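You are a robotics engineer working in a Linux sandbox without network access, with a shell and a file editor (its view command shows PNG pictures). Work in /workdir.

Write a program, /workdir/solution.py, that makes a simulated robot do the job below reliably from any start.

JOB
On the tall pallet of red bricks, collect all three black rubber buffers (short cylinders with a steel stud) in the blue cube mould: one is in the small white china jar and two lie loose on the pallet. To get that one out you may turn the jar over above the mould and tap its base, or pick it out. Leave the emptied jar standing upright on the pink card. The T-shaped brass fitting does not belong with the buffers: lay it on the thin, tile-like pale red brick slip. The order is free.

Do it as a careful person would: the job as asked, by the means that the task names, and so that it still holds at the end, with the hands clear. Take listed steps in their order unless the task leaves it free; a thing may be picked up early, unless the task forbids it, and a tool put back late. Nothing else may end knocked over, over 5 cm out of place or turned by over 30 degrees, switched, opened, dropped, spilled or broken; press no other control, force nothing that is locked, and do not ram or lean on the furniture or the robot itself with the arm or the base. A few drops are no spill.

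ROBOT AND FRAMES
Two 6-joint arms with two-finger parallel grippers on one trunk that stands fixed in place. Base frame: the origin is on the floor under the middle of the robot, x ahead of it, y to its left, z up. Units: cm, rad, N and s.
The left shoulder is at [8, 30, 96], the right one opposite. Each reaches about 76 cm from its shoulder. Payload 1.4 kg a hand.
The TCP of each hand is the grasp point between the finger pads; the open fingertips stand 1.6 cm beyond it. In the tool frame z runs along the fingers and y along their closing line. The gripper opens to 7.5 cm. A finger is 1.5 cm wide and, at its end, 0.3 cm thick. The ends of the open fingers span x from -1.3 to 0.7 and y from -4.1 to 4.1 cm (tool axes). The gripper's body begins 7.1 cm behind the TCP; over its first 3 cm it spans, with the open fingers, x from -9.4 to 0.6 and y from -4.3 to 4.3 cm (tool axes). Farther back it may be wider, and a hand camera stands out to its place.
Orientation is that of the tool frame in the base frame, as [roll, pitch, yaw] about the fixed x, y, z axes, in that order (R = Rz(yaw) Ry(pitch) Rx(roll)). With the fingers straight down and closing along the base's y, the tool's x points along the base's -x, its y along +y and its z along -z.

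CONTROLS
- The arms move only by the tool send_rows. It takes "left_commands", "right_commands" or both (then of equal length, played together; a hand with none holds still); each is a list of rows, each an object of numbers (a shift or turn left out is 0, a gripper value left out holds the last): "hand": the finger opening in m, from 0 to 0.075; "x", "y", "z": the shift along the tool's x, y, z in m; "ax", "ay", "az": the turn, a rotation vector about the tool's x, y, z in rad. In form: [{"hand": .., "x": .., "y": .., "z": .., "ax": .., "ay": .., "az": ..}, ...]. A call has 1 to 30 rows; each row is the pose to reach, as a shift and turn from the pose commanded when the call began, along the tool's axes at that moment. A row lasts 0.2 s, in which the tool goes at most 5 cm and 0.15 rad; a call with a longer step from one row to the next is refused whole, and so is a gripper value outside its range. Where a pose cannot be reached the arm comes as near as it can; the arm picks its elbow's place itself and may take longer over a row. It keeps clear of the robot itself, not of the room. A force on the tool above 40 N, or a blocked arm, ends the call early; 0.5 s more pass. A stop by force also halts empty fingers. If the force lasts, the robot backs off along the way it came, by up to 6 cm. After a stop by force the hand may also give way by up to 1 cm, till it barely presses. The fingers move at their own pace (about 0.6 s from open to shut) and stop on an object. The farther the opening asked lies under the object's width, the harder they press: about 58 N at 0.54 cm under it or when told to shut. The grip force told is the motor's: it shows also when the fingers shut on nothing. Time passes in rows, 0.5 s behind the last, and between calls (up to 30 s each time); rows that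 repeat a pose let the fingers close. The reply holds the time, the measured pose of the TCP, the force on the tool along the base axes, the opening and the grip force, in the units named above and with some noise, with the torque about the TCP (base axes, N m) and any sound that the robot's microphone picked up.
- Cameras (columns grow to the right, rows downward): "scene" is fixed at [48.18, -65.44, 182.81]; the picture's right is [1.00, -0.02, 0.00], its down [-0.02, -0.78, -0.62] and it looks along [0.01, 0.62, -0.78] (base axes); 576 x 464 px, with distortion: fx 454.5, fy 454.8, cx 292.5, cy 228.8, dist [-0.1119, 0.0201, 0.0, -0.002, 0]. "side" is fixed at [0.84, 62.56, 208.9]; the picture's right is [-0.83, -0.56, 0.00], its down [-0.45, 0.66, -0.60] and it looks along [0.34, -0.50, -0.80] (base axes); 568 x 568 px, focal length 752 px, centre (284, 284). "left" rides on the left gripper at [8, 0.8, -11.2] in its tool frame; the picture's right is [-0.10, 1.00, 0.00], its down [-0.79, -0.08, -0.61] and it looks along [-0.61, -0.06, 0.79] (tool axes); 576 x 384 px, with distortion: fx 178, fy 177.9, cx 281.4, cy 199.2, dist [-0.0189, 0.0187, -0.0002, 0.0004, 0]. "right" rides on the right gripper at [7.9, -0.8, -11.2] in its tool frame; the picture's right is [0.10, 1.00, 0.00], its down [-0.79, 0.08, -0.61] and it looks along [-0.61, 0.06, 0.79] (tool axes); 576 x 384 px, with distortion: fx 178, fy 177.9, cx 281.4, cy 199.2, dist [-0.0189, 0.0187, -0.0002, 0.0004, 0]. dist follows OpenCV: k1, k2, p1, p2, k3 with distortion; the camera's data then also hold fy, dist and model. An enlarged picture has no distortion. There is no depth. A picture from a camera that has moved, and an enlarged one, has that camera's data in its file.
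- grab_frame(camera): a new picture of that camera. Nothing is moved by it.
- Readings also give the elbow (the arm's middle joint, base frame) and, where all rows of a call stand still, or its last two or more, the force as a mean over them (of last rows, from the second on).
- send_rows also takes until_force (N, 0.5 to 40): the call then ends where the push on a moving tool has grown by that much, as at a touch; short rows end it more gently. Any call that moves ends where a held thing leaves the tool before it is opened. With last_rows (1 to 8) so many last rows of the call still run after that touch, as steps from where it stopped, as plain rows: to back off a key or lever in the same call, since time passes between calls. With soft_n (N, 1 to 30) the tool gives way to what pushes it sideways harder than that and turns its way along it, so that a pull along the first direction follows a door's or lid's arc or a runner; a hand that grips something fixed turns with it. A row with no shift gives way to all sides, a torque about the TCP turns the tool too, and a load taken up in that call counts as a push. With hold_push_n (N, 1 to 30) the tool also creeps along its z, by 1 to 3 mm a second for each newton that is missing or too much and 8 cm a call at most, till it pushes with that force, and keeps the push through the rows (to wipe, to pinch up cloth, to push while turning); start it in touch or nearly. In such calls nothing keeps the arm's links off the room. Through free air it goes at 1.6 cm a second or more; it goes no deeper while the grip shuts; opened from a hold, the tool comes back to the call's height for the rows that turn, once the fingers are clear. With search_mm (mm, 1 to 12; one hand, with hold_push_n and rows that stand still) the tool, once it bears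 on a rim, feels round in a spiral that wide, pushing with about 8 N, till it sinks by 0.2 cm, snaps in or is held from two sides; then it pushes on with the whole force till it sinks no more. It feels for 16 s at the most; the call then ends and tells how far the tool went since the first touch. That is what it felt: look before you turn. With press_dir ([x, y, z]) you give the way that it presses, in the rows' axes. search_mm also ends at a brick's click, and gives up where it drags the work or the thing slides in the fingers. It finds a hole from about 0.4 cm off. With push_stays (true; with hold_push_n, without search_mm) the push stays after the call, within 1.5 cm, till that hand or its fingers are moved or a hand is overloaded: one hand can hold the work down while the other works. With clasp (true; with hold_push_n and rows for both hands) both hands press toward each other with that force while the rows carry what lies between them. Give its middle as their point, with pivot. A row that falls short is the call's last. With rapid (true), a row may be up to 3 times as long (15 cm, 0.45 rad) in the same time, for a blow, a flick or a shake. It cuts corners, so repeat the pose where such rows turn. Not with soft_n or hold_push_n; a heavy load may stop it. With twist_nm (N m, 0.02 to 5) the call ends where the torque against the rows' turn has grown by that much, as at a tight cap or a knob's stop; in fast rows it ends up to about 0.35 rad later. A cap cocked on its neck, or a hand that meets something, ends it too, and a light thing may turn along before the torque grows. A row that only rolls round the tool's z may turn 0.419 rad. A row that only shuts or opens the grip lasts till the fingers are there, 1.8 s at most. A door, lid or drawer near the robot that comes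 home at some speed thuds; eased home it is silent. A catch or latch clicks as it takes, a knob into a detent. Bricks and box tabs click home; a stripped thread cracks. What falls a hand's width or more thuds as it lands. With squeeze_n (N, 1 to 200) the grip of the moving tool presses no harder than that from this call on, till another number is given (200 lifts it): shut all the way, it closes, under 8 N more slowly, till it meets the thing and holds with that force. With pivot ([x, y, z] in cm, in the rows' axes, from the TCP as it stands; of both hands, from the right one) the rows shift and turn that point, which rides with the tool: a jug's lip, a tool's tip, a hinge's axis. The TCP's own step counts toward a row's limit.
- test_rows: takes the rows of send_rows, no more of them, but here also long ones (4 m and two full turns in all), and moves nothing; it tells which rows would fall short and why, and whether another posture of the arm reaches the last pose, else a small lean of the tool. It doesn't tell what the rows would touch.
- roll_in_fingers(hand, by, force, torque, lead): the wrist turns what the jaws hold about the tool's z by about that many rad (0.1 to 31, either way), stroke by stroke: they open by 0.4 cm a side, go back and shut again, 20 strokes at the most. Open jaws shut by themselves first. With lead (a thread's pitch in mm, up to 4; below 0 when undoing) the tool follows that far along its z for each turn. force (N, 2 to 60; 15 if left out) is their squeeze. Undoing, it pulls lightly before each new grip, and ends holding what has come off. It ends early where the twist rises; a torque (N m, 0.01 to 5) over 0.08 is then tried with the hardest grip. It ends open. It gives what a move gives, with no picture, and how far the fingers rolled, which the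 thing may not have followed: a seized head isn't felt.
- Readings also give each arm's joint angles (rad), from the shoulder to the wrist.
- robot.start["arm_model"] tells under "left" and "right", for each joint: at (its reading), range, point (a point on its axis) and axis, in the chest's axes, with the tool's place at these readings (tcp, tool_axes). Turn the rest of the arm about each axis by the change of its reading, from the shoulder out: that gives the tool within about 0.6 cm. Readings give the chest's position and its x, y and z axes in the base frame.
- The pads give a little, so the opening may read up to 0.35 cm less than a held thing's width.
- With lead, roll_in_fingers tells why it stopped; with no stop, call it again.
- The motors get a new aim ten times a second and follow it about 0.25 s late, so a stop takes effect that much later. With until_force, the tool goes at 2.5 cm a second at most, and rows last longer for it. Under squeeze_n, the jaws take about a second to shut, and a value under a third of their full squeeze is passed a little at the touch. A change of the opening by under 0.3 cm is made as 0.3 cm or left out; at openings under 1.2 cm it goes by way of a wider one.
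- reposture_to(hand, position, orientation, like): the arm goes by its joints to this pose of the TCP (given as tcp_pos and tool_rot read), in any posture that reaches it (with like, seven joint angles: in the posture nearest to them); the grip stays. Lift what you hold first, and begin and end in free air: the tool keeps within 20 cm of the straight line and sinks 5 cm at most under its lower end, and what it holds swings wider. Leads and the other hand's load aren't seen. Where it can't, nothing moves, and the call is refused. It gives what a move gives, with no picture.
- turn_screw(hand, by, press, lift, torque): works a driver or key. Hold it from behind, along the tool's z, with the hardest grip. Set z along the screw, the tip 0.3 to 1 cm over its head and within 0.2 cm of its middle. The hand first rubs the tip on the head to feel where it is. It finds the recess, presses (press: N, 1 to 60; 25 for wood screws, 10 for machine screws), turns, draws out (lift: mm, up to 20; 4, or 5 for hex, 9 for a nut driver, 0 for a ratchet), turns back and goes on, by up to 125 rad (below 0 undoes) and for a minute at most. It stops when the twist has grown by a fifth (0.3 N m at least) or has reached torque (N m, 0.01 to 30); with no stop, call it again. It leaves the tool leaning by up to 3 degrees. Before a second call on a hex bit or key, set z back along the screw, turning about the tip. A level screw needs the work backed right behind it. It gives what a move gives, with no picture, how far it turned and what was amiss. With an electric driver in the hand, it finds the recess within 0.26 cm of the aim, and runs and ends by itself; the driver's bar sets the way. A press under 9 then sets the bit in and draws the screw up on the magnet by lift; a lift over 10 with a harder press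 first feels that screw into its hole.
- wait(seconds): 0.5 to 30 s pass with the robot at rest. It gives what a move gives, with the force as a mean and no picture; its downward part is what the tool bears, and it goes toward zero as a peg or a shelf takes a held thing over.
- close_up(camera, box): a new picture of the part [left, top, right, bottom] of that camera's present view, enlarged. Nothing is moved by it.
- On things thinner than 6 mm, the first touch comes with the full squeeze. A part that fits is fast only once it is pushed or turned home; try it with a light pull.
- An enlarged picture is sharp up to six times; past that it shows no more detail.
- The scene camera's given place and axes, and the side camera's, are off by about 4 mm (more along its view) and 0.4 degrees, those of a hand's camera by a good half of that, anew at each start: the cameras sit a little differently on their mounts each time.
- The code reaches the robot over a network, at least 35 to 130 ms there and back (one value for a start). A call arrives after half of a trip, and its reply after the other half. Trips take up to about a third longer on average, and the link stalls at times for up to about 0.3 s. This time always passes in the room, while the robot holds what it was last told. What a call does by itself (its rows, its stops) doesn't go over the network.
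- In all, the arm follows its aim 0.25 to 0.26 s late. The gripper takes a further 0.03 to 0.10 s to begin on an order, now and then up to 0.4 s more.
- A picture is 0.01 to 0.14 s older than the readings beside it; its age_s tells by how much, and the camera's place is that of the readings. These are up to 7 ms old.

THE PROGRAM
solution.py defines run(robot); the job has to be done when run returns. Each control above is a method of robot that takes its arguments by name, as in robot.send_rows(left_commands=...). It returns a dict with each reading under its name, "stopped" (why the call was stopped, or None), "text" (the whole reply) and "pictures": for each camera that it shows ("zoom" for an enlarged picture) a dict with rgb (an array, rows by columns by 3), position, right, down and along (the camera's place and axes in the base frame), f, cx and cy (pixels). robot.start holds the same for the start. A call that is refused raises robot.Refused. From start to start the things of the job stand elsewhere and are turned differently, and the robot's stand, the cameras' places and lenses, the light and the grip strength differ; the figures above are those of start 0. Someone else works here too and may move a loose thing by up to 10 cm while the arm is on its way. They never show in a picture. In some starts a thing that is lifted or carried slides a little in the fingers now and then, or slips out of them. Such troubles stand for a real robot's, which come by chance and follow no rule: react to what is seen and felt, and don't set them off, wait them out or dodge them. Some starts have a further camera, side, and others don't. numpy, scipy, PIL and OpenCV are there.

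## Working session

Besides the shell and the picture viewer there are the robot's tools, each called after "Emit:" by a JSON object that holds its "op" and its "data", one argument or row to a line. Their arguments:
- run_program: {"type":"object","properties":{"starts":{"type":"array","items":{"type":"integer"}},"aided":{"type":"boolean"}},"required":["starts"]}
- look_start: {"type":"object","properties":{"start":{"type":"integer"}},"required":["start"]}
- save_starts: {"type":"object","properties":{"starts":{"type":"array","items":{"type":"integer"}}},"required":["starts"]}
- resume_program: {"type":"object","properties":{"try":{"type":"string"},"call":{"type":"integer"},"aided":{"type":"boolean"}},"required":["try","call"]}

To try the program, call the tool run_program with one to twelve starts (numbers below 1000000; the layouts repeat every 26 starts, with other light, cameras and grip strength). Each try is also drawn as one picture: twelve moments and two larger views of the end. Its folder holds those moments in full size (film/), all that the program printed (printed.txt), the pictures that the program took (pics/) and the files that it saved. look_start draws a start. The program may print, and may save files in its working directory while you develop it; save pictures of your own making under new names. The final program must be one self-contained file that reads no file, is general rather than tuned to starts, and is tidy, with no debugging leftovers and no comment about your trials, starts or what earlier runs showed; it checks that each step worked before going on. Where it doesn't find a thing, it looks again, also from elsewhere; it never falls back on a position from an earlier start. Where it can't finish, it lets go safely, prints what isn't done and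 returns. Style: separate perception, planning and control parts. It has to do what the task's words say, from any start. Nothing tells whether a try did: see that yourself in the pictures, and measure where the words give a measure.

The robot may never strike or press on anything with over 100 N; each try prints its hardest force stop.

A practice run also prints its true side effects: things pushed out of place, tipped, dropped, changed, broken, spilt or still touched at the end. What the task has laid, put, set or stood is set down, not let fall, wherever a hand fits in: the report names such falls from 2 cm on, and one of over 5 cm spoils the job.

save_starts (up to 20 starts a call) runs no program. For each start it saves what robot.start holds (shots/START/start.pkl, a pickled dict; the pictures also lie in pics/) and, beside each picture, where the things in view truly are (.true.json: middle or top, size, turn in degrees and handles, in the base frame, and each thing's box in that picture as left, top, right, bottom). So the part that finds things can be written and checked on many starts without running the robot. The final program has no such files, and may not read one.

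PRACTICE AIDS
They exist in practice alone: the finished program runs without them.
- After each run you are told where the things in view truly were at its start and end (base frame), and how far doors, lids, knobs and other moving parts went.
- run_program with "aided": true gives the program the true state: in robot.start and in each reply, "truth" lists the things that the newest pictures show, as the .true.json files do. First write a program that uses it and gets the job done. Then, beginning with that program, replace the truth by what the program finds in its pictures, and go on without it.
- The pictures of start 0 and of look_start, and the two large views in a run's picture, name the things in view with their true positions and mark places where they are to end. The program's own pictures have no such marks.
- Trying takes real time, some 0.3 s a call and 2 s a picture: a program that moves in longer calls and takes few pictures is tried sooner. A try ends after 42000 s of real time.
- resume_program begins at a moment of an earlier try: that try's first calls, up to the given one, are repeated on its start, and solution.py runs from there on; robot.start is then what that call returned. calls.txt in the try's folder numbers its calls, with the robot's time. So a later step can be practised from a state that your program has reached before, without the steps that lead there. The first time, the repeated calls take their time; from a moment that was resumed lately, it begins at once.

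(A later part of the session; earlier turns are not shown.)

```bash
cd /workdir && ls && wc -l src/*.py dev/debug.py && cat src/10_geometry.py src/20_models.py
```

```text
dev
mk.sh
pics
runs
shots
solution.py
src
start0
v
  142 src/10_geometry.py
  178 src/20_models.py
  258 src/30_perception.py
  287 src/35_world.py
   71 src/40_kinematics.py
  255 src/50_planning.py
  137 src/60_control.py
  313 src/70_job.py
   57 dev/debug.py
 1698 total
"""Collect three rubber buffers in the cube mould, stand the emptied jar on the
card and lay the brass tee on the brick slip.

Parts: geometry, models, perception, planning, control, and the job itself.
Lengths are in cm, angles in rad, poses are 4 x 4 matrices in the base frame.
"""
import copy
import itertools
from dataclasses import dataclass, field, replace
from functools import reduce

import cv2
import numpy as np
from scipy.spatial.transform import Rotation

# =============================================================================
# Geometry
# =============================================================================

UP = np.array([0.0, 0.0, 1.0])
DEG = np.pi / 180


def unit(v):
    v = np.asarray(v, float)
    return v / np.maximum(np.linalg.norm(v, axis=-1, keepdims=True), 1e-9)


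def turn(vector):
    return Rotation.from_rotvec(vector).as_matrix()


def turn_of(matrix):
    return Rotation.from_matrix(matrix).as_rotvec()


def pose(position, axes=np.eye(3)):
    position = np.asarray(position, float)
    T = np.zeros(np.broadcast_shapes(position.shape[:-1], axes.shape[:-2]) + (4, 4))
    T[..., :3, :3], T[..., :3, 3], T[..., 3, 3] = axes, position, 1.0
    return T


def flat_pose(x, y, z, yaw=0.0):
    return pose([x, y, z], about(2, yaw))


def inverse(T):
    back = np.swapaxes(T[..., :3, :3], -1, -2)
    return pose(-(back @ T[..., :3, 3:])[..., 0], back)


def apply(T, points):
    """Points (n x 3) moved by one pose, or by each of many."""
    return points @ np.swapaxes(T[..., :3, :3], -1, -2) + T[..., None, :3, 3]


def shifted(T, shift):
    return pose(T[..., :3, 3] + shift, T[..., :3, :3])


def nudged(T, change):
    """The pose shifted by change[:3] and turned about its origin by change[3:]."""
    return pose(T[:3, 3] + change[:3], turn(change[3:]) @ T[:3, :3])


def difference(T, origin):
    """The change by which nudged() turns the origin pose into T."""
    return np.r_[T[:3, 3] - origin[:3, 3], turn_of(T[:3, :3] @ origin[:3, :3].T)]


def yaw_of(T):
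    return np.arctan2(T[..., 1, 0], T[..., 0, 0])


def about(axis, angles):
    """Turns about the x (0), y (1) or z (2) axis."""
    angles = np.asarray(angles, float)
    i, j = (axis + 1) % 3, (axis + 2) % 3
    R = np.zeros(angles.shape + (3, 3))
    R[..., axis, axis] = 1
    R[..., i, i] = R[..., j, j] = np.cos(angles)
    R[..., j, i] = np.sin(angles)
    R[..., i, j] = -R[..., j, i]
    return R


def rotate(R, vectors):
    return (R @ np.asarray(vectors, float)[..., None])[..., 0]


def search(cost, low, high, count=120, rounds=12, near=None):
    """The cheapest point found in a box, and its cost, by differential evolution."""
    rng = np.random.default_rng(0)
    low, high = np.asarray(low, float), np.asarray(high, float)
    trials = rng.uniform(low, high, (6 * count, len(low)))
    if near is not None:
        trials = near + (trials - near) * np.linspace(0, 0.6, len(trials))[:, None]
    best, costs = trials[:0], np.zeros(0)
    for _ in range(rounds):
        trials, costs = np.r_[best, trials], np.r_[costs, cost(trials)]
        order = np.argsort(costs)[:count // 5]
        best, costs = trials[order], costs[order]
        a, b, c = rng.integers(len(best), size=(3, count))
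        trials = np.clip(best[np.minimum(a, b)] + rng.uniform(0.3, 0.9, (count, 1)) * (best[b] - best[c])
                         + rng.normal(0, 0.01, (count, len(low))) * (high - low), low, high)
    return best[0], costs[0]


def lathe(profile, count=32):
    """Points of a solid of revolution about z from its (radius, height) pairs."""
    a = np.linspace(0, 2 * np.pi, count, endpoint=False)
    return np.concatenate([np.c_[r * np.cos(a), r * np.sin(a), np.full(count, z)]
                           for r, z in profile])


def slab(half_x, half_y, heights, corner=0.0):
    """Points of an upright box with rounded corners."""
    ring = []
    for k, (sx, sy) in enumerate([(1, 1), (-1, 1), (-1, -1), (1, -1)]):
        for a in (k + np.linspace(0, 1, 4 if corner else 1)) * np.pi / 2:
            ring.append([sx * (half_x - corner) + corner * np.cos(a),
                         sy * (half_y - corner) + corner * np.sin(a)])
    return np.array([[x, y, z] for z in heights for x, y in ring])


def _depth(*excess):
    outside = np.sqrt(sum(np.maximum(e, 0) ** 2 for e in excess))
    return np.where(outside > 0, outside, reduce(np.maximum, excess))


def box_distance(p, half_x, half_y, low, high):
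    """Signed distance of points from an upright box about the z axis."""
    return _depth(np.abs(p[..., 0]) - half_x, np.abs(p[..., 1]) - half_y,
                  np.maximum(low - p[..., 2], p[..., 2] - high))


def cylinder_distance(p, radius, low, high):
    return _depth(np.hypot(p[..., 0], p[..., 1]) - radius,
                  np.maximum(low - p[..., 2], p[..., 2] - high))


# =============================================================================
# Models of the things and of the hand
# =============================================================================

PALLET_TOP = 94.5
BOARD_WIDTH = 15.5          # of the pallet's free board in front of the bricks
BRICK_HEIGHT = 11.2
BRICK_TOP = PALLET_TOP + BRICK_HEIGHT

BUFFER_RADIUS, BUFFER_BODY, BUFFER_HEIGHT, STUD_RADIUS = 1.95, 2.9, 4.8, 0.39
MOULD_HALF, MOULD_INNER, MOULD_FLOOR, MOULD_HEIGHT = 5.8, 5.0, 0.8, 10.8
JAR_HEIGHT, JAR_FLOOR, JAR_MOUTH, JAR_RIM, JAR_BELLY = 6.5, 0.8, 3.4, 3.9, 4.45
TEE_RADIUS, TEE_REACH = 1.05, 2.35
CARD_HALF, CARD_HEIGHT = (6.35, 3.8), 0.2
SLIP_HALF, SLIP_HEIGHT = (10.0, 5.6), 1.8
THICK_HALF, THICK_HEIGHT = (11.9, 5.6), 5.7
BEVEL = 0.4                 # how far below a brick's highest point the edge of its top shows


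@dataclass
class Part:
    """A convex piece whose outline shows in pictures."""
    points: np.ndarray
    cue: str                # picture cue that is higher inside the outline than outside
    hidden_by: tuple = ()   # other parts that swallow this one's outline
    weight: float = 1.0     # how surely its outline shows


@dataclass(eq=False)
class Shape:
    """A kind of thing. Its origin is the middle of its foot."""
    name: str
    level: float            # height of the surface that it stands on
    height: float
    radius: float
    parts: list
    distance: callable      # signed distance of points in its own frame
    symmetry: float = 0.0   # turn about z after which it looks the same; 0 if round
    skin: np.ndarray = None  # points of its surface, if it is ever carried


@dataclass(eq=False)
class Thing:
    shape: Shape
    pose: np.ndarray
    seen: float = 0.0       # share of its outline that lay in the last pictures
    support: float = 0.0    # share of that which was found there
    spread: float = 1.0     # how far off its place may be
    tries: int = 0          # failed attempts to move it

    @property
    def place(self):
        return self.pose[:3, 3]

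    @property
    def middle(self):
        return self.place + self.pose[:3, 2] * self.shape.height / 2

    @property
    def hull(self):
        return apply(self.pose, np.concatenate([part.points for part in self.shape.parts]))

    def distance(self, points):
        T = self.pose.astype(points.dtype)
        return self.shape.distance((points - T[:3, 3]) @ T[:3, :3])


def _buffer_distance(p):
    return np.minimum(cylinder_distance(p, BUFFER_RADIUS, 0, BUFFER_BODY),
                      cylinder_distance(p, STUD_RADIUS, 0, BUFFER_HEIGHT))


def _mould_distance(p):
    return np.maximum(box_distance(p, MOULD_HALF, MOULD_HALF, 0, MOULD_HEIGHT),
                      -box_distance(p, MOULD_INNER, MOULD_INNER, -99, 99))


def _jar_distance(p):
    outer = np.interp(p[..., 2], [0, 3.2, 5.8], [3.0, JAR_BELLY, JAR_RIM])
    return np.maximum(cylinder_distance(p, outer, 0, JAR_HEIGHT),
                      JAR_MOUTH - np.hypot(p[..., 0], p[..., 1]))


def _tee_distance(p):
    p = p - UP * TEE_RADIUS
    return np.minimum(cylinder_distance(p[..., [1, 2, 0]], TEE_RADIUS, -TEE_REACH, TEE_REACH),
                      cylinder_distance(p[..., [0, 2, 1]], TEE_RADIUS, 0, TEE_REACH))


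def _tee_parts():
    """The run lies along x and the branch along y; each ends in a wider socket."""
    def tube(order, radius, start, end):
        return lathe([(radius, start), (radius, end)], 16)[:, order] + UP * TEE_RADIUS
    along_x, along_y = [2, 0, 1], [0, 2, 1]
    tubes = [tube(along_x, 0.87, -1.3, 1.3), tube(along_y, 0.87, 0, 1.3),
             tube(along_x, TEE_RADIUS, 1.3, TEE_REACH), tube(along_x, TEE_RADIUS, -TEE_REACH, -1.3),
             tube(along_y, TEE_RADIUS, 1.3, TEE_REACH)]
    return [Part(t, 'brass', tuple(j for j in range(5) if j != i)) for i, t in enumerate(tubes)]


def _block(name, level, half, height, cue, bevel=0.0):
    return Shape(name, level, height, float(np.hypot(*half)), [Part(slab(*half, [height - bevel]), cue)],
                 lambda p: box_distance(p, *half, 0, height), np.pi)


BUFFER = Shape('buffer', PALLET_TOP, BUFFER_HEIGHT, BUFFER_RADIUS, [
    Part(lathe([(1.94, BUFFER_BODY - 0.13), (1.94, BUFFER_BODY)]), 'light'),
    Part(lathe([(1.94, 0.16), (1.94, BUFFER_BODY - 0.13)]), 'dark', (0,))], _buffer_distance,
    skin=lathe([(1.0, 0), (BUFFER_RADIUS, 0), (BUFFER_RADIUS, 1.5), (BUFFER_RADIUS, BUFFER_BODY)], 14))
MOULD = Shape('mould', PALLET_TOP, MOULD_HEIGHT, 8.0, [
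    Part(np.r_[slab(MOULD_HALF, MOULD_HALF, [0.4, 10.55], 0.9),
               slab(5.5, 5.5, [0.1, MOULD_HEIGHT], 0.7)], 'blue'),
    Part(slab(MOULD_INNER, MOULD_INNER, [MOULD_HEIGHT], 0.4), 'dark', weight=0.2)], _mould_distance, np.pi / 2)
JAR = Shape('jar', PALLET_TOP, JAR_HEIGHT, JAR_BELLY, [
    Part(lathe([(2.88, 0), (3.88, 1.7), (4.32, 2.5), (JAR_BELLY, 3.3), (4.36, 4.1), (4.14, 4.8), (3.8, 5.6)]),
         'light', (1,)),
    Part(lathe([(3.8, 5.85), (3.96, 6.2), (3.75, JAR_HEIGHT)]), 'light', (0,)),
    Part(lathe([(JAR_MOUTH, 6.4)]), 'dark', weight=0.3)], _jar_distance,
    skin=lathe([(2.9, 0), (JAR_BELLY, 3.0), (JAR_RIM, JAR_HEIGHT)], 20))
TEE = Shape('tee', PALLET_TOP, 2 * TEE_RADIUS, 2.6, _tee_parts(), _tee_distance, 2 * np.pi,
            np.concatenate([part.points[::2] for part in _tee_parts()[2:]]))
CARD = _block('card', PALLET_TOP, CARD_HALF, CARD_HEIGHT, 'pink')
SLIP = _block('slip', BRICK_TOP, SLIP_HALF, SLIP_HEIGHT, 'light', BEVEL)
THICK_BRICK = _block('thick brick', BRICK_TOP, THICK_HALF, THICK_HEIGHT, 'light', BEVEL)
# The stack's origin is its front left corner; it reaches back along x and to the right.
STACK = Shape('stack', PALLET_TOP, BRICK_HEIGHT, 200.0, [],
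              lambda p: box_distance(p - [50, -50, 0], 50, 50, 0, BRICK_HEIGHT))
PALLET = Shape('pallet', PALLET_TOP, 0.0, 200.0, [], lambda p: p[..., 2])
FLAT = (PALLET, CARD, SLIP)     # surfaces that things are set down on


def holds(vessel, thing):
    """Whether the thing is inside the mould or the jar."""
    x, y, _ = apply(inverse(vessel.pose), thing.middle[None])[0]
    if vessel.shape is MOULD:
        return max(abs(x), abs(y)) < MOULD_INNER
    return vessel.shape is JAR and np.hypot(x, y) < JAR_MOUTH


# A finger in the tool frame, as cross-sections: z, its -x edge, its thickness.
FINGER_EDGE = 0.65
FINGER_SECTIONS = np.array([[1.6, -0.6, 0.3], [0.0, -1.9, 0.6], [-1.4, -3.0, 1.0],
                            [-2.85, -4.2, 1.45], [-4.05, -5.8, 1.8], [-5.0, -7.9, 2.1],
                            [-5.5, -9.4, 2.25], [-7.0, -9.4, 2.25]])
PAD_AHEAD = 0.55            # how far ahead of the TCP the tips of tilted fingers grip
HAND_AXIS = -4.4            # tool x of the wrist's roll axis


def hand_blocks(opening):
    """Convex pieces of the hand (tool frame) that can hide things from its camera."""
    finger = np.array([[x, y, z] for z, edge, thick in FINGER_SECTIONS
                       for x in (FINGER_EDGE + 0.1, edge) for y in (-0.15, thick + 0.15)])
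    finger[:, 1] += opening / 2
    finger[:, 2] += 0.15
    body = np.r_[slab(5.2, 4.8, [-8.8, -6.8]), lathe([(3.0, -14.0)], 12)] + [HAND_AXIS, 0, 0]
    return [finger, finger * [1, -1, 1], body]


def finger_points(opening):
    """Points on the edges and faces of both fingers (tool frame)."""
    heights = np.r_[np.arange(1.6, -6.0, -0.6), -7.0]
    edges, thicks = (np.interp(-heights, -FINGER_SECTIONS[:, 0], FINGER_SECTIONS[:, k]) for k in (1, 2))
    finger = np.array([[x, opening / 2 + y, z] for z, edge, thick in zip(heights, edges, thicks)
                       for x, y in ((FINGER_EDGE, thick), (edge, thick), (FINGER_EDGE, 0), (edge, 0),
                                    ((FINGER_EDGE + edge) / 2, thick))])
    return np.r_[finger, finger * [1, -1, 1]]


# Balls (x, y, z, radius) that fill the hand's rail, motors, camera stalk and camera.
HAND_BALLS = np.array(
    [[x, y, -7.9, 0.95] for x in np.linspace(-8.6, -0.2, 7) for y in np.linspace(-3.5, 3.5, 6)
     if abs(x - HAND_AXIS) > 4 or abs(y) > 3]
    + [[HAND_AXIS, 0, z, 3.0] for z in (-11.0, -13.5, -16.0, -18.5)] + [[-9.0, 0, -16.6, 3.2]]
    + [[x, 0, -12.1, 1.0] for x in np.arange(-1, 7.5, 1.2)]
    + [[8.7, y, -12.1, 1.6] for y in (-0.8, 0.8)])
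LINK_RADIUS = 3.8
```

```bash
cd /workdir && cat src/30_perception.py
```

```text
# =============================================================================
# Perception
# =============================================================================

def white_balance(rgb):
    """Channel gains that make the picture's light, nearly grey pixels grey."""
    pixels = rgb.reshape(-1, 3).astype(float)
    high, low = pixels.max(1), pixels.min(1)
    grey = pixels[(high < 248) & (high > np.percentile(high, 40)) & (high - low < 0.22 * high)]
    if len(grey) < 500:
        return np.ones(3)
    return 1 / np.median(grey / grey.mean(1, keepdims=True), 0)


def ramp(value, low, high):
    return np.clip((value - low) / (high - low), 0, 1)


class View:
    """A picture with its camera as read, and its colour cues."""

    def __init__(self, picture, gains, masks=()):
        self.camera = pose(picture['position'],
                           Rotation.from_matrix(np.c_[picture['right'], picture['down'],
                                                      picture['along']]).as_matrix())
        self.focal = np.array([picture['f'], picture.get('fy', picture['f'])])
        self.centre = np.array([picture['cx'], picture['cy']]) - 0.5
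        self.lens = np.asarray(picture.get('dist', np.zeros(5)), float)
        self.rgb = picture['rgb']
        self.size = np.array(self.rgb.shape[1::-1])
        smooth = cv2.GaussianBlur(self.rgb.astype(np.float32), (0, 0), 0.7)
        red, green, blue = np.moveaxis(np.log(smooth * gains + 6).astype(np.float32), 2, 0)
        self.redness, self.yellowness, self.light = red - green, green - blue, blue
        self.redness += 0.12 * ((smooth[..., 0] > 247) & (smooth[..., 1] < 243))    # red is cut off there
        self.cues = {}
        self.screen = np.full(self.rgb.shape[:2], np.inf, np.float32)
        self.screen = self.screened(masks)

    def screened(self, bodies, camera=None):
        """For each pixel, the depth from which on the robot or one more convex body hides things."""
        screen = self.screen.copy()
        for points in bodies:
            pixels, depth = self.project(points, camera)
            if (depth > 0.5).sum() > 2:
                outline = cv2.convexHull(np.clip(pixels[depth > 0.5], -9e3, 9e3).astype(np.int32))
                layer = cv2.fillConvexPoly(np.full_like(screen, np.inf), outline, float(depth.mean()))
                screen = np.minimum(screen, layer)
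        return screen

    def behind(self, body):
        """This view with one more body in the way."""
        view = copy.copy(self)
        view.screen = self.screened([body])
        return view

    def cue(self, name):
        if name not in self.cues:
            r, y = self.redness, self.yellowness
            self.cues[name] = {
                'light': lambda: self.light,
                'dark': lambda: -self.light,
                'grey': lambda: ramp(-np.hypot(r + 0.03, y + 0.03), -0.2, -0.1),
                'blue': lambda: ramp(-r - y, 0.2, 0.9),
                'pink': lambda: ramp(r - 1.3 * y, 0.1, 0.5) * ramp(r, 0.0, 0.15) * ramp(-y, -0.15, 0),
                'brass': lambda: ramp(y - r, 0.08, 0.38) * ramp(r, -0.05, 0.08),
                'pale': lambda: ramp(-y, -0.3, -0.2) * ramp(y, -0.02, 0.05) * ramp(r - y, -0.01, 0.05) * ramp(r, 0.08, 0.15),
                'brick': lambda: ramp(r, 0.15, 0.22) * ramp(y, 0.0, 0.08) * ramp(r - y, -0.3, -0.2),
            }[name]()
        return self.cues[name]

    def project(self, points, camera=None):
        """Pixels and depths of points; the camera stands as read unless given."""
        camera = self.camera if camera is None else camera
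        p = (points - camera[:3, 3]) @ camera[:3, :3]
        depth = p[..., 2]
        x, y = p[..., 0] / np.maximum(depth, 0.3), p[..., 1] / np.maximum(depth, 0.3)
        k1, k2, p1, p2, _ = self.lens
        r2 = np.minimum(x * x + y * y, 5.0)
        scale = 1 + r2 * (k1 + r2 * k2)
        bent = np.stack([x * scale + 2 * p1 * x * y + p2 * (r2 + 2 * x * x),
                         y * scale + 2 * p2 * x * y + p1 * (r2 + 2 * y * y)], -1)
        return bent * self.focal + self.centre, depth

    def shows(self, pixels, depth, screen=None):
        """Which points lie in the picture and are not hidden."""
        inside = (depth > 1) & np.all((pixels >= 2) & (pixels <= self.size - 3), -1)
        index = np.clip(pixels, 0, self.size - 1).astype(int)
        return inside & (depth < (self.screen if screen is None else screen)[index[..., 1], index[..., 0]])

    def sample(self, name, pixels):
        flat = np.ascontiguousarray(pixels.reshape(-1, pixels.shape[-2], 2), np.float32)
        values = cv2.remap(self.cue(name), flat, None, cv2.INTER_LINEAR,
                           borderMode=cv2.BORDER_REPLICATE)
        return values.reshape(pixels.shape[:-1])


OUTLINE_SAMPLES = 56


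def outline_samples(view, camera, thing, count=OUTLINE_SAMPLES):
    """Per part: outline points in the thing's frame, their pixels' outward normals, the part."""
    local = inverse(thing.pose) @ camera
    hulls = []
    for part in thing.shape.parts:
        p = (part.points - local[:3, 3]) @ local[:3, :3]
        if p[:, 2].min() < 1.0:
            return []
        flat = (1000 * p[:, :2] / p[:, 2:]).astype(np.float32)
        order = cv2.convexHull(flat, returnPoints=False)[:, 0]
        hulls.append((flat[order], part.points[order], p[order, 2]))
    samples = []
    for part, (flat, corners, depth) in zip(thing.shape.parts, hulls):
        edges = np.roll(flat, -1, 0) - flat
        lengths = np.linalg.norm(edges, axis=1)
        ends = np.cumsum(lengths)
        along = (np.arange(count) + 0.5) / count * ends[-1]
        i = np.searchsorted(ends, along)
        j = (i + 1) % len(flat)
        share = 1 - (ends[i] - along) / lengths[i]
        spots = flat[i] + edges[i] * share[:, None]
        share = share / depth[j] / (share / depth[j] + (1 - share) / depth[i])
        points = corners[i] + (corners[j] - corners[i]) * share[:, None]
        normals = unit(edges[i][:, ::-1] * [1, -1])
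        keep = np.ones(count, bool)
        if np.ptp(part.points[:, 2]) == 0:      # a top face shows only from well above
            keep &= unit(local[:3, 3] - points)[:, 2] > 0.12
        for other in part.hidden_by:
            rim = hulls[other][0]
            outward = unit((np.roll(rim, -1, 0) - rim)[:, ::-1] * [1, -1])
            keep &= np.einsum('nmk,mk->nm', spots[:, None] - rim, outward).max(1) > 60 / depth.mean()
        samples.append((points[keep], normals[keep], part))
    return samples


def unobstructed(points, eye, obstacles):
    """Which points are seen from the eye past the obstacles."""
    steps = np.arange(0.6, min(40, np.linalg.norm(eye - points[0]) - 3), 0.5)
    rays = points[:, None] + unit(eye - points)[:, None] * steps[:, None]
    clear = np.ones(len(points), bool)
    for obstacle in obstacles:
        if obstacle.shape not in FLAT and (obstacle.distance(rays[::4, ::5]) < 2.0).any():
            clear &= obstacle.distance(rays).min(1) > 0.05
    return clear


def find_edges(view, cue, pixels, normals, reach):
    """Offsets along the normals, within reach (px), of the best falling edges; their strengths."""
    taps = np.linspace(-1, 1, 25)
    offsets = reach[:, None] * taps
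    gap = np.maximum(1.5, reach / 12)[:, None]
    across = normals[:, None, ::-1] * [1, -1]

    def profile(at):
        spots = pixels[:, None] + normals[:, None] * at[..., None]
        return sum(view.sample(cue, spots + across * k) for k in (-1.2, 0, 1.2)) / 3

    inner, outer = profile(offsets - gap), profile(offsets + gap)
    contrast = inner - outer
    # Blur spreads an edge evenly in brightness, not in its logarithm.
    sign = {'light': 1, 'dark': -1}.get(cue)
    fall = sign * (np.exp(sign * inner) - np.exp(sign * outer)) if sign else contrast
    peak = (fall[:, 1:-1] >= fall[:, :-2]) & (fall[:, 1:-1] >= fall[:, 2:])
    merit = np.where(peak, np.sqrt(np.maximum(contrast[:, 1:-1], 0)), 0) * np.exp(-0.7 * taps[1:-1] ** 2)
    rows, best = np.arange(len(pixels)), merit.argmax(1) + 1
    a, b, c = fall[rows, best - 1], fall[rows, best], fall[rows, best + 1]
    fine = np.clip(0.5 * (a - c) / np.minimum(a - 2 * b + c, -1e-6), -0.5, 0.5)
    return offsets[rows, best] + fine * reach / 12, np.where(merit.max(1) > 0, contrast[rows, best], 0)


@dataclass
class Sight:
    """Pictures taken by one camera from one place.

    mount is the pose, as read, of what carries the camera; the true one is
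    nudged(mount, error).
    """
    views: list
    mount: np.ndarray
    error: np.ndarray = field(default_factory=lambda: np.zeros(6))

    def camera(self, view, error=None):
        return nudged(self.mount, self.error if error is None else error) @ inverse(self.mount) @ view.camera


MIN_CONTRAST, MIN_SEEN, MIN_SUPPORT = 0.16, 0.35, 0.66
COARSE_TO_FINE = (2.0, 1.4, 1.0, 0.7, 0.5, 0.35, 0.35)


def fit_outlines(sight, things, spreads, camera_spread=np.zeros(6), reaches=COARSE_TO_FINE,
                 obstacles=()):
    """Move the things and the camera till the things' outlines lie on edges of the pictures.

    Each spread holds six standard deviations about the present pose, 0 for fixed.
    Updates the things and the sight's error.
    """
    scale = np.concatenate([camera_spread] + list(spreads)).reshape(-1, 6)
    free = np.argwhere(scale > 0)
    state = np.zeros_like(scale)
    first_error, first_poses = sight.error.copy(), [thing.pose for thing in things]

    def pixels_of(view, k, points, at):
        camera = sight.camera(view, first_error + at[0] * scale[0])
        return view.project(apply(nudged(first_poses[k], at[k + 1] * scale[k + 1]), points), camera)

    for reach in reaches:
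        slopes, gaps, widths, weights = [], [], [], []
        found, seen, total = np.zeros((3, len(things)))
        for view, (k, thing) in itertools.product(sight.views, enumerate(things)):
            camera = sight.camera(view)
            samples = outline_samples(view, camera, thing)
            if not samples:
                continue
            points, normals = (np.concatenate([s[i] for s in samples]) for i in (0, 1))
            cues = np.array([part.cue for rim, _, part in samples for _ in rim])
            worth = np.array([part.weight for rim, _, part in samples for _ in rim])
            pixels, depth = pixels_of(view, k, points, state)
            shown = view.shows(pixels, depth)
            if shown.any():
                others = [o for o in obstacles if o is not thing]
                shown &= unobstructed(apply(thing.pose, points), camera[:3, 3], others)
            total[k] = max(worth.sum(), 0.6 * OUTLINE_SAMPLES)
            if shown.sum() < 4:
                continue
            points, normals, cues, worth, pixels = (a[shown] for a in (points, normals, cues, worth, pixels))
            px_per_cm = view.focal[0] / depth[shown]
            window = np.maximum(2.5, min(reach, 0.6 * thing.shape.radius) * px_per_cm)
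            offset, strength = np.zeros((2, len(points)))
            for cue in set(cues):
                m = cues == cue
                offset[m], strength[m] = find_edges(view, cue, pixels[m], normals[m], window[m])
            good = (strength > MIN_CONTRAST) & view.shows(pixels + normals * offset[:, None], depth[shown])
            noise = np.hypot(0.5, 0.04 * px_per_cm)
            if worth.sum() >= 0.8 * seen[k]:
                seen[k], found[k] = worth.sum(), worth[good & (np.abs(offset) < np.hypot(1.2, 0.17 * px_per_cm))].sum()
            slope = np.zeros((len(points), len(free)))
            for column, (row, axis) in enumerate(free):
                if row in (0, k + 1):
                    at = state.copy()
                    at[row, axis] += 1e-3
                    slope[:, column] = ((pixels_of(view, k, points, at)[0] - pixels) * normals).sum(1) * 1e3
            slopes.append((slope / noise[:, None])[good])
            gaps.append((offset / noise)[good])
            widths.append(np.maximum(1.5, 0.25 * window / noise)[good])
            weights.append(0.3 * ramp(strength, 0, 2.5 * MIN_CONTRAST)[good])
        if slopes and len(free):
            slope, gap, width, weight = map(np.concatenate, (slopes, gaps, widths, weights))
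            now, step = state[tuple(free.T)], np.zeros(len(free))
            for widen in (2, 1, 1, 1):
                w = weight / (1 + ((gap - slope @ step) / (widen * width)) ** 2) ** 2 * (1.5 / width)
                step = np.linalg.solve(slope.T @ (slope * w[:, None]) + np.eye(len(free)),
                                       slope.T @ (w * gap) - now)
            state[tuple(free.T)] = now + step
        sight.error = first_error + state[0] * scale[0]
        for k, thing in enumerate(things):
            thing.pose = nudged(first_poses[k], state[k + 1] * scale[k + 1])
            thing.seen, thing.support = seen[k] / max(total[k], 1), found[k] / max(seen[k], 1)
```

```bash
cd /workdir && cat src/35_world.py src/40_kinematics.py
```

```text
def _buffer_hint(ring):
    plate = ring('light', 1.2, BUFFER_BODY)
    return (ring('grey', 1.2, BUFFER_BODY) * ramp(plate - ring('light', 0.4, 1.2, 2.0), 0.1, 1.2)
            * ramp(plate - ring('light', 2.8, BUFFER_BODY), -0.2, 0.8))


def _jar_hint(ring):
    rim = ring('light', 3.65, 6.3)
    return (ring('grey', 3.65, 6.3) * ring('grey', 3.0, 4.5) * ramp(rim - ring('light', 5.6, 5.0), 0, 1.2)
            * ramp(rim - ring('light', 1.9, 4.0), -0.5, 0.7))


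def _slip_hint(ring):
    top, around = ring('light', 3.5, SLIP_HEIGHT), ring('light', 13.0, 0.0)
    return (ring('pale', 4.5, SLIP_HEIGHT) * ring('pale', 2, SLIP_HEIGHT) * (0.3 + ring('pale', 8.5, SLIP_HEIGHT))
            * ramp(top - around, 0.0, 0.3) * ramp(ring('brick', 13.0, 0.0), 0.1, 0.4))


# How much a place looks like a shape, from mean cues on level rings about it.
HINTS = {
    'buffer': _buffer_hint,
    'jar': _jar_hint,
    'slip': _slip_hint,
    'mould': lambda ring: ring('blue', 5.3, 0.7) * ring('blue', 5.3, 10.3) * (1 - 0.5 * ring('blue', 9.5, 5.4)),
    'tee': lambda ring: ring('brass', 0.6, 1.0) * (0.5 + ring('brass', 1.7, 1.0)) * (1 - ring('brass', 4.5, 1.0)),
    'card': lambda ring: ring('pink', 3.0, 0.2) * (0.4 + ring('pink', 5.5, 0.2)) * (1 - ring('pink', 9.5, 0.2)),
}


def hints(view, camera, shape, places, screen=None):
    toward = unit((camera[:3, 3] - places) * [1, 1, 0])

    def ring(cue, radius, height, nearer=0.0):
        pixels, depth = view.project((places + toward * nearer)[:, None] + lathe([(radius, height)], 10), camera)
        shown = view.shows(pixels, depth, screen)
        return np.average(view.sample(cue, pixels), 1, shown + 1e-3)

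    return HINTS[shape.name](ring) * view.shows(*view.project(places + UP * shape.height / 2, camera))


def on_level(spread, shape):
    """Spreads for fit_outlines of a thing that stands on its surface."""
    return np.array([spread, spread, 0, 0, 0, spread * 0.3 / shape.radius if shape.symmetry else 0])


def cover(view, camera, screen, shape, top):
    """The card or pale brick that covers its colour best, with its top near a point; and its misfit."""
    colour = 'pink' if shape is CARD else 'pale'
    corners = shape.parts[0].points
    rim = np.concatenate([np.linspace(a, b, 7)[1:-1] for a, b in zip(corners, np.roll(corners, 1, 0))])
    outward = np.sign(rim) * (np.abs(rim) == corners[0]) * [1, 1, 0]
    spots = np.concatenate([rim + outward * gap for gap in (-2.5, -0.7, 0.7, 1.5)])
    worth = np.repeat([0.4, 0.6, -0.6, -0.4], len(rim))

    def poses(choices):
        return pose(top - UP * corners[0, 2] + choices * [1, 1, 0], about(2, choices[:, 2]))

    def cost(choices):
        pixels, depth = view.project(apply(poses(choices), spots), camera)
        return -np.where(view.shows(pixels, depth, screen), view.sample(colour, pixels) - 0.5, 0) @ worth

    choice, misfit = search(cost, [-shape.radius] * 2 + [-0.3], [shape.radius] * 2 + [np.pi], count=150, rounds=14)
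    return Thing(shape, poses(choice[None])[0]), misfit


def guesses(view, camera, screen, shape, place):
    """Things that might stand at a place which looks like a shape."""
    top, eye = place + UP * shape.height, camera[:3, 3]
    if shape is CARD:
        return [cover(view, camera, screen, CARD, top)[0]]
    if shape is SLIP:       # the thick brick has the same colour
        higher = top + (eye - top) * (THICK_HEIGHT - SLIP_HEIGHT) / max(eye[2] - top[2], 8)
        covers = cover(view, camera, screen, SLIP, top), cover(view, camera, screen, THICK_BRICK, higher)
        return [min(covers, key=lambda found: found[1])[0]]
    return [Thing(shape, flat_pose(*place, yaw)) for yaw in np.arange(0, max(shape.symmetry, 0.1) - 0.01, 30 * DEG)]


def best_fit(sight, trials, obstacles):
    """The one of the trial things that can be fitted to the pictures best, or None."""
    first = 3.0 if trials[0].shape not in FLAT else 1.2
    for reaches in (first * np.array([1, 0.75, 0.5, 0.33]), (0.7, 0.5, 0.35, 0.35)):
        for thing in trials:
            fit_outlines(sight, [thing], [on_level(3.0, thing.shape)], reaches=reaches, obstacles=obstacles)
        trials = sorted((t for t in trials if t.seen > MIN_SEEN), key=lambda t: -t.support)[:3]
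    return trials[0] if trials else None


def find(sight, shape, centre, radius, obstacles):
    """Things of a shape that stand at the level of a centre, near it; the best supported first."""
    view = sight.views[0]
    camera = sight.camera(view)
    steps = np.arange(-radius, radius, min(1.0, shape.radius / 3.6))
    grid = np.stack(np.meshgrid(steps, steps, [0.0]), -1).reshape(-1, 3)
    places = grid[np.linalg.norm(grid, axis=1) < radius] + centre
    bulky = [o for o in obstacles if o.shape not in FLAT]
    for obstacle in bulky:
        places = places[obstacle.distance(places + UP * shape.height / 2) > min(1.0, shape.height / 2 - 0.1)]
    if shape is not SLIP:       # which is found before the stack that it lies on
        places = places[np.min([o.distance(places) for o in obstacles], 0) < 1.0]
    if not len(places):
        return []
    screen = view.screened([o.hull for o in bulky if o.shape.parts and (radius > 5 or o.distance(centre) > 5)], camera)
    merit, found = hints(view, camera, shape, places, screen), []
    for _ in range(4):
        if merit.max() < 0.12:
            break
        place = places[merit.argmax()]
        merit[np.linalg.norm(places - place, axis=1) < 1.2 * shape.radius] = 0
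        thing = best_fit(sight, guesses(view, camera, screen, shape, place), obstacles)
        if thing and thing.support > (0.45 if shape is MOULD else MIN_SUPPORT):    # nothing else is blue
            found.append(thing)
    return sorted(found, key=lambda t: -t.support)


def align(sight, things, spread):
    """Correct the sight's error roughly, so that the things' colours show where they should."""
    view = sight.views[0]
    camera, mount = sight.camera(view), nudged(sight.mount, sight.error)[:3, 3]

    def cost(changes):
        back = turn(-changes[:, 3:])
        merit = sum(hints(view, camera, t.shape, mount + rotate(back, t.place - mount - changes[:, :3]))
                    for t in things if t.shape.name in HINTS)
        return 0.03 * ((changes / spread) ** 2).sum(1) - merit

    change = search(cost, -2.2 * spread, 2.2 * spread, count=200, rounds=12)[0]
    sight.error = difference(nudged(nudged(sight.mount, sight.error), change), sight.mount)


def fit_stack(sights, mould, things):
    """The brick stack, from the columns over the pallet whose foot and top both look like brick."""
    steps = np.arange(-70.0, 71.0)
    feet = np.stack(np.meshgrid(steps, steps, [0.0]), -1).reshape(-1, 3) + mould.place
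    votes = np.zeros(len(feet))
    for sight in sights:
        view = sight.views[0]
        camera = sight.camera(view)
        screen = view.screened([t.hull for t in things if t.shape not in FLAT], camera)
        pixels, depth = view.project(feet[:, None] + UP * [[0.6], [BRICK_HEIGHT - 0.3]], camera)
        shown = view.shows(pixels, depth, screen)
        brick = view.sample('brick', pixels)
        votes += (brick * shown).min(1) - ((1 - brick) * shown).max(1)
    votes = np.tanh(votes).reshape(len(steps), -1).astype(np.float32)
    samples = np.stack(np.meshgrid(np.arange(-7.5, 20), np.arange(-45.5, 8, 1.5), [0.0]), -1).reshape(-1, 3)
    signs = np.where((samples[:, 0] > 0) & (samples[:, 1] < 0), 1, -1)

    def corners(choice):
        return pose(np.c_[choice[:, :2], 0 * choice[:, 0]], about(2, choice[:, 2]))

    def cost(choice):
        cells = (apply(corners(choice), samples)[..., :2] - steps[0]).astype(np.float32)
        return -(cv2.remap(votes, cells, None, cv2.INTER_LINEAR) * signs).mean(1)

    choice, _ = search(cost, [-20, -15, -60 * DEG], [35, 45, 60 * DEG], count=150, rounds=25)
    return Thing(STACK, shifted(corners(choice[None])[0], mould.place))


class World:
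    """What is known of the things on the pallet."""

    COUNTS = {MOULD: 1, JAR: 1, SLIP: 1, THICK_BRICK: 1, CARD: 1, TEE: 1, BUFFER: 3}
    WORK_AREA = np.array([52.0, 0.0, PALLET_TOP])

    def __init__(self):
        self.things = []
        self.pallet = Thing(PALLET, flat_pose(0, 0, PALLET_TOP))
        self.stack = None
        self.overviews = []
        self.hideout = JAR      # the vessel in which a buffer that shows nowhere is taken to be

    @property
    def solids(self):
        return self.things + [s for s in (self.pallet, self.stack) if s]

    @property
    def centre(self):
        return self.one(MOULD).place if self.one(MOULD) else self.WORK_AREA

    def all(self, shape):
        return [t for t in self.things if t.shape is shape]

    def one(self, shape):
        return next(iter(self.all(shape)), None)

    def lacking(self):
        return [shape for shape, count in self.COUNTS.items() if len(self.all(shape)) < count]

    def contents(self, vessel):
        return [t for t in self.things if t is not vessel and holds(vessel, t)]

    def vessel_of(self, thing):
        return next((v for v in self.things if v is not thing and holds(v, thing)), None)

    def forget(self, thing):
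        if self.contents(thing):
            self.hideout = thing.shape
        for gone in [thing] + self.contents(thing):
            self.things.remove(gone)

    def note_fall(self, thing, middle):
        """A carried thing has left the fingers at a point."""
        near = [v for v in self.all(MOULD) + self.all(JAR)
                if np.linalg.norm((middle - v.place)[:2]) < v.shape.radius + 2]
        if thing.shape is BUFFER and near:
            self.hideout = near[0].shape

    def presume(self):
        """Take a lacking buffer to be in the vessel that would hide it."""
        vessel = self.one(self.hideout)
        if vessel and BUFFER in self.lacking():
            self.things.append(Thing(BUFFER, shifted(vessel.pose, UP * JAR_FLOOR)))
            self.hideout = None

    def observe(self, sight, spread, focus=None):
        """Fit the sight's error and the known things; seek those that are not where they were."""
        if spread[0] > 0.4 and self.things:
            align(sight, self.things, spread)
        poses, error = [t.pose for t in self.things], sight.error
        for again in (True, False):
            sight.error = error
            fit_outlines(sight, self.things, [on_level(t.spread, t.shape) for t in self.things], spread,
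                         obstacles=self.solids)
            for thing, earlier in zip(self.things, poses):
                if thing.support < 0.5:
                    thing.pose = earlier
            moved = [t for t in self.things if again and t.seen > (0.25 if t is focus else 0.5)
                     and t.support < 0.7 and self.seek(sight, t)]
            if not moved:
                break
            poses = [t.pose for t in self.things]
        for thing in self.things:
            if thing.seen > 0.5 and thing.support > MIN_SUPPORT:
                thing.spread = 0.15

    def seek(self, sight, thing):
        """Look for a thing around its last place; whether it was found elsewhere."""
        vessel, contents = self.vessel_of(thing), self.contents(thing)
        if thing.shape is THICK_BRICK or vessel and vessel.shape is MOULD:
            return False
        others = [s for s in self.solids if s is not thing and s not in contents]
        for found in find(sight, thing.shape, thing.place, 2.0 if vessel else 13.0, others):
            if found.shape is thing.shape and found.support > thing.support + 0.12:
                for inmate in contents:
                    inmate.pose, inmate.spread = shifted(inmate.pose, found.place - thing.place), 0.6
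                thing.pose, thing.spread = found.pose, 0.6
                return True
        return False

    def shows(self, thing):
        """Whether the last look showed the thing, or the vessel that it is in."""
        return any(t and t.seen > 0.2 and t.support > 0.5 for t in (thing, self.vessel_of(thing)))

    def prune(self):
        """Forget what the last look should have shown and did not."""
        for thing in list(self.things):
            kept = thing not in self.things or self.vessel_of(thing) or thing.shape is MOULD and self.contents(thing)
            if thing.seen > 0.6 and thing.support < 0.4 and not kept:
                self.forget(thing)

    def discover(self, sight, anywhere=False):
        """Add the lacking things that the sight shows; anywhere, small ones also up on the bricks."""
        wanted = [(shape, shape.level) for shape in (MOULD, JAR, SLIP, CARD, TEE, BUFFER)]
        if anywhere:
            wanted += itertools.product((TEE, BUFFER), (BRICK_TOP + SLIP_HEIGHT, BRICK_TOP))
        for shape, level in wanted:
            if not {shape, THICK_BRICK if shape is SLIP else shape} & set(self.lacking()):
                continue
            for thing in find(sight, shape, np.r_[self.centre[:2], level], 44.0, self.solids):
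                twins = [t for t in self.things if (t.shape in FLAT) == (thing.shape in FLAT)
                         and np.linalg.norm(t.place - thing.place) < 0.7 * max(t.shape.radius, thing.shape.radius)]
                if thing.shape in self.lacking() and not twins:
                    self.things.append(thing)

    def map_stack(self, sight):
        self.overviews.append(sight)
        if self.one(MOULD):
            self.stack = fit_stack(self.overviews[-4:], self.one(MOULD), self.things)


def held_pose(sight, shape, held):
    """A carried thing's pose in the tool frame as the hand's pictures show it, or None."""
    tool = inverse(sight.views[0].camera) @ sight.mount     # in the camera's frame
    thing = Thing(shape, tool @ held)
    depth = 0.0 if shape is BUFFER else 0.6                 # rubber narrows in a grip
    fit_outlines(Sight(sight.views, sight.mount, difference(tool, sight.mount)), [thing],
                 [np.r_[0.6, 0.6, depth, [8 * DEG] * 3]], reaches=COARSE_TO_FINE[1:])
    return inverse(tool) @ thing.pose if thing.seen > 0.25 and thing.support > 0.45 else None
# =============================================================================
# Kinematics
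# =============================================================================

def tool_axes(heading, tilt):
    """The fingers point down, tilted up toward the heading, and close level across it."""
    return about(2, heading) @ about(1, np.pi - np.asarray(tilt))


class Kinematics:
    """One arm: base turn, shoulder, elbow, wrist pitch, wrist yaw and roll."""

    def __init__(self, model, chest):
        self.used = [i for i, (low, high) in enumerate(model['range']) if high > low]
        self.limits, at, points, axes = (np.array(model[key])[self.used]
                                         for key in ('range', 'at', 'point', 'axis'))
        T, joints = np.eye(4), []
        for point, axis, change in zip(points + chest, unit(axes), [0, 0, 0, 0, np.pi / 2, 0] - at):
            R = turn(axis * change)
            T = T @ pose(point - R @ point, R)
            joints.append(apply(T, point[None])[0])
        base, shoulder, elbow, wrist, knuckle, roll = joints
        self.sign = np.sign(axes[0, 2])
        self.base = np.r_[base[:2], shoulder[2]]
        self.offset, self.upper = shoulder[0] - base[0], elbow[2] - shoulder[2]
        self.fore, self.link = np.linalg.norm(wrist - elbow), knuckle[2] - wrist[2]
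        self.crook = np.arctan2(elbow[0] - wrist[0], wrist[2] - elbow[2])
        self.hand = apply(T, np.array([model['tcp']]) + chest)[0] - np.r_[roll[:2], knuckle[2]]

    def bearing(self, points):
        return np.arctan2(points[..., 1] - self.base[1], points[..., 0] - self.base[0])

    def joints(self, tools):
        """Joint angles for tool poses, and by how much the arm could still stretch."""
        R = tools[..., :3, :3]
        knuckle = tools[..., :3, 3] - R @ self.hand
        yaw = self.bearing(knuckle)
        M = about(2, -yaw) @ R
        pitch = np.arctan2(M[..., 0, 2], M[..., 2, 2]) % (2 * np.pi)
        side = -np.arcsin(np.clip(M[..., 1, 2], -1, 1))
        roll = np.arctan2(M[..., 1, 0], M[..., 1, 1])
        out = np.linalg.norm((knuckle - self.base)[..., :2], axis=-1) - self.offset - self.link * np.sin(pitch)
        up = knuckle[..., 2] - self.base[2] - self.link * np.cos(pitch)
        span = np.hypot(out, up)
        bend = np.arccos(np.clip((span ** 2 - self.upper ** 2 - self.fore ** 2)
                                 / (2 * self.upper * self.fore), -1, 1))
        shoulder = np.arctan2(out, up) - np.arctan2(self.fore * np.sin(bend),
                                                    self.upper + self.fore * np.cos(bend))
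        elbow = bend + self.crook
        angles = [self.sign * yaw, shoulder, elbow, pitch - shoulder - elbow,
                  np.pi / 2 + self.sign * side, self.sign * roll]
        return np.stack(angles, -1), self.upper + self.fore - span

    def place(self, angles):
        """Tool poses for joint angles, and the places of shoulder, elbow, wrist and knuckle."""
        yaw, shoulder, elbow, wrist, side, roll = np.moveaxis(angles, -1, 0)
        swing, pitch = about(2, self.sign * yaw), shoulder + elbow + wrist
        chain = [self.base + swing[..., 0] * self.offset]
        for length, lean in ((self.upper, shoulder), (self.fore, shoulder + elbow - self.crook),
                             (self.link, pitch)):
            chain.append(chain[-1] + (swing @ about(1, lean))[..., 2] * length)
        R = swing @ about(1, pitch) @ about(0, self.sign * (side - np.pi / 2)) @ about(2, self.sign * roll)
        return pose(chain[-1] + R @ self.hand, R), np.stack(chain, -2)

    def strain(self, tools):
        """0 for poses well within reach, 1 at its end, more beyond."""
        angles, slack = self.joints(tools)
        room = np.minimum(angles - self.limits[:, 0], self.limits[:, 1] - angles).min(-1)
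        return np.maximum(0, np.maximum(1 - slack / 1.6, 1 - room / (9 * DEG)))
```

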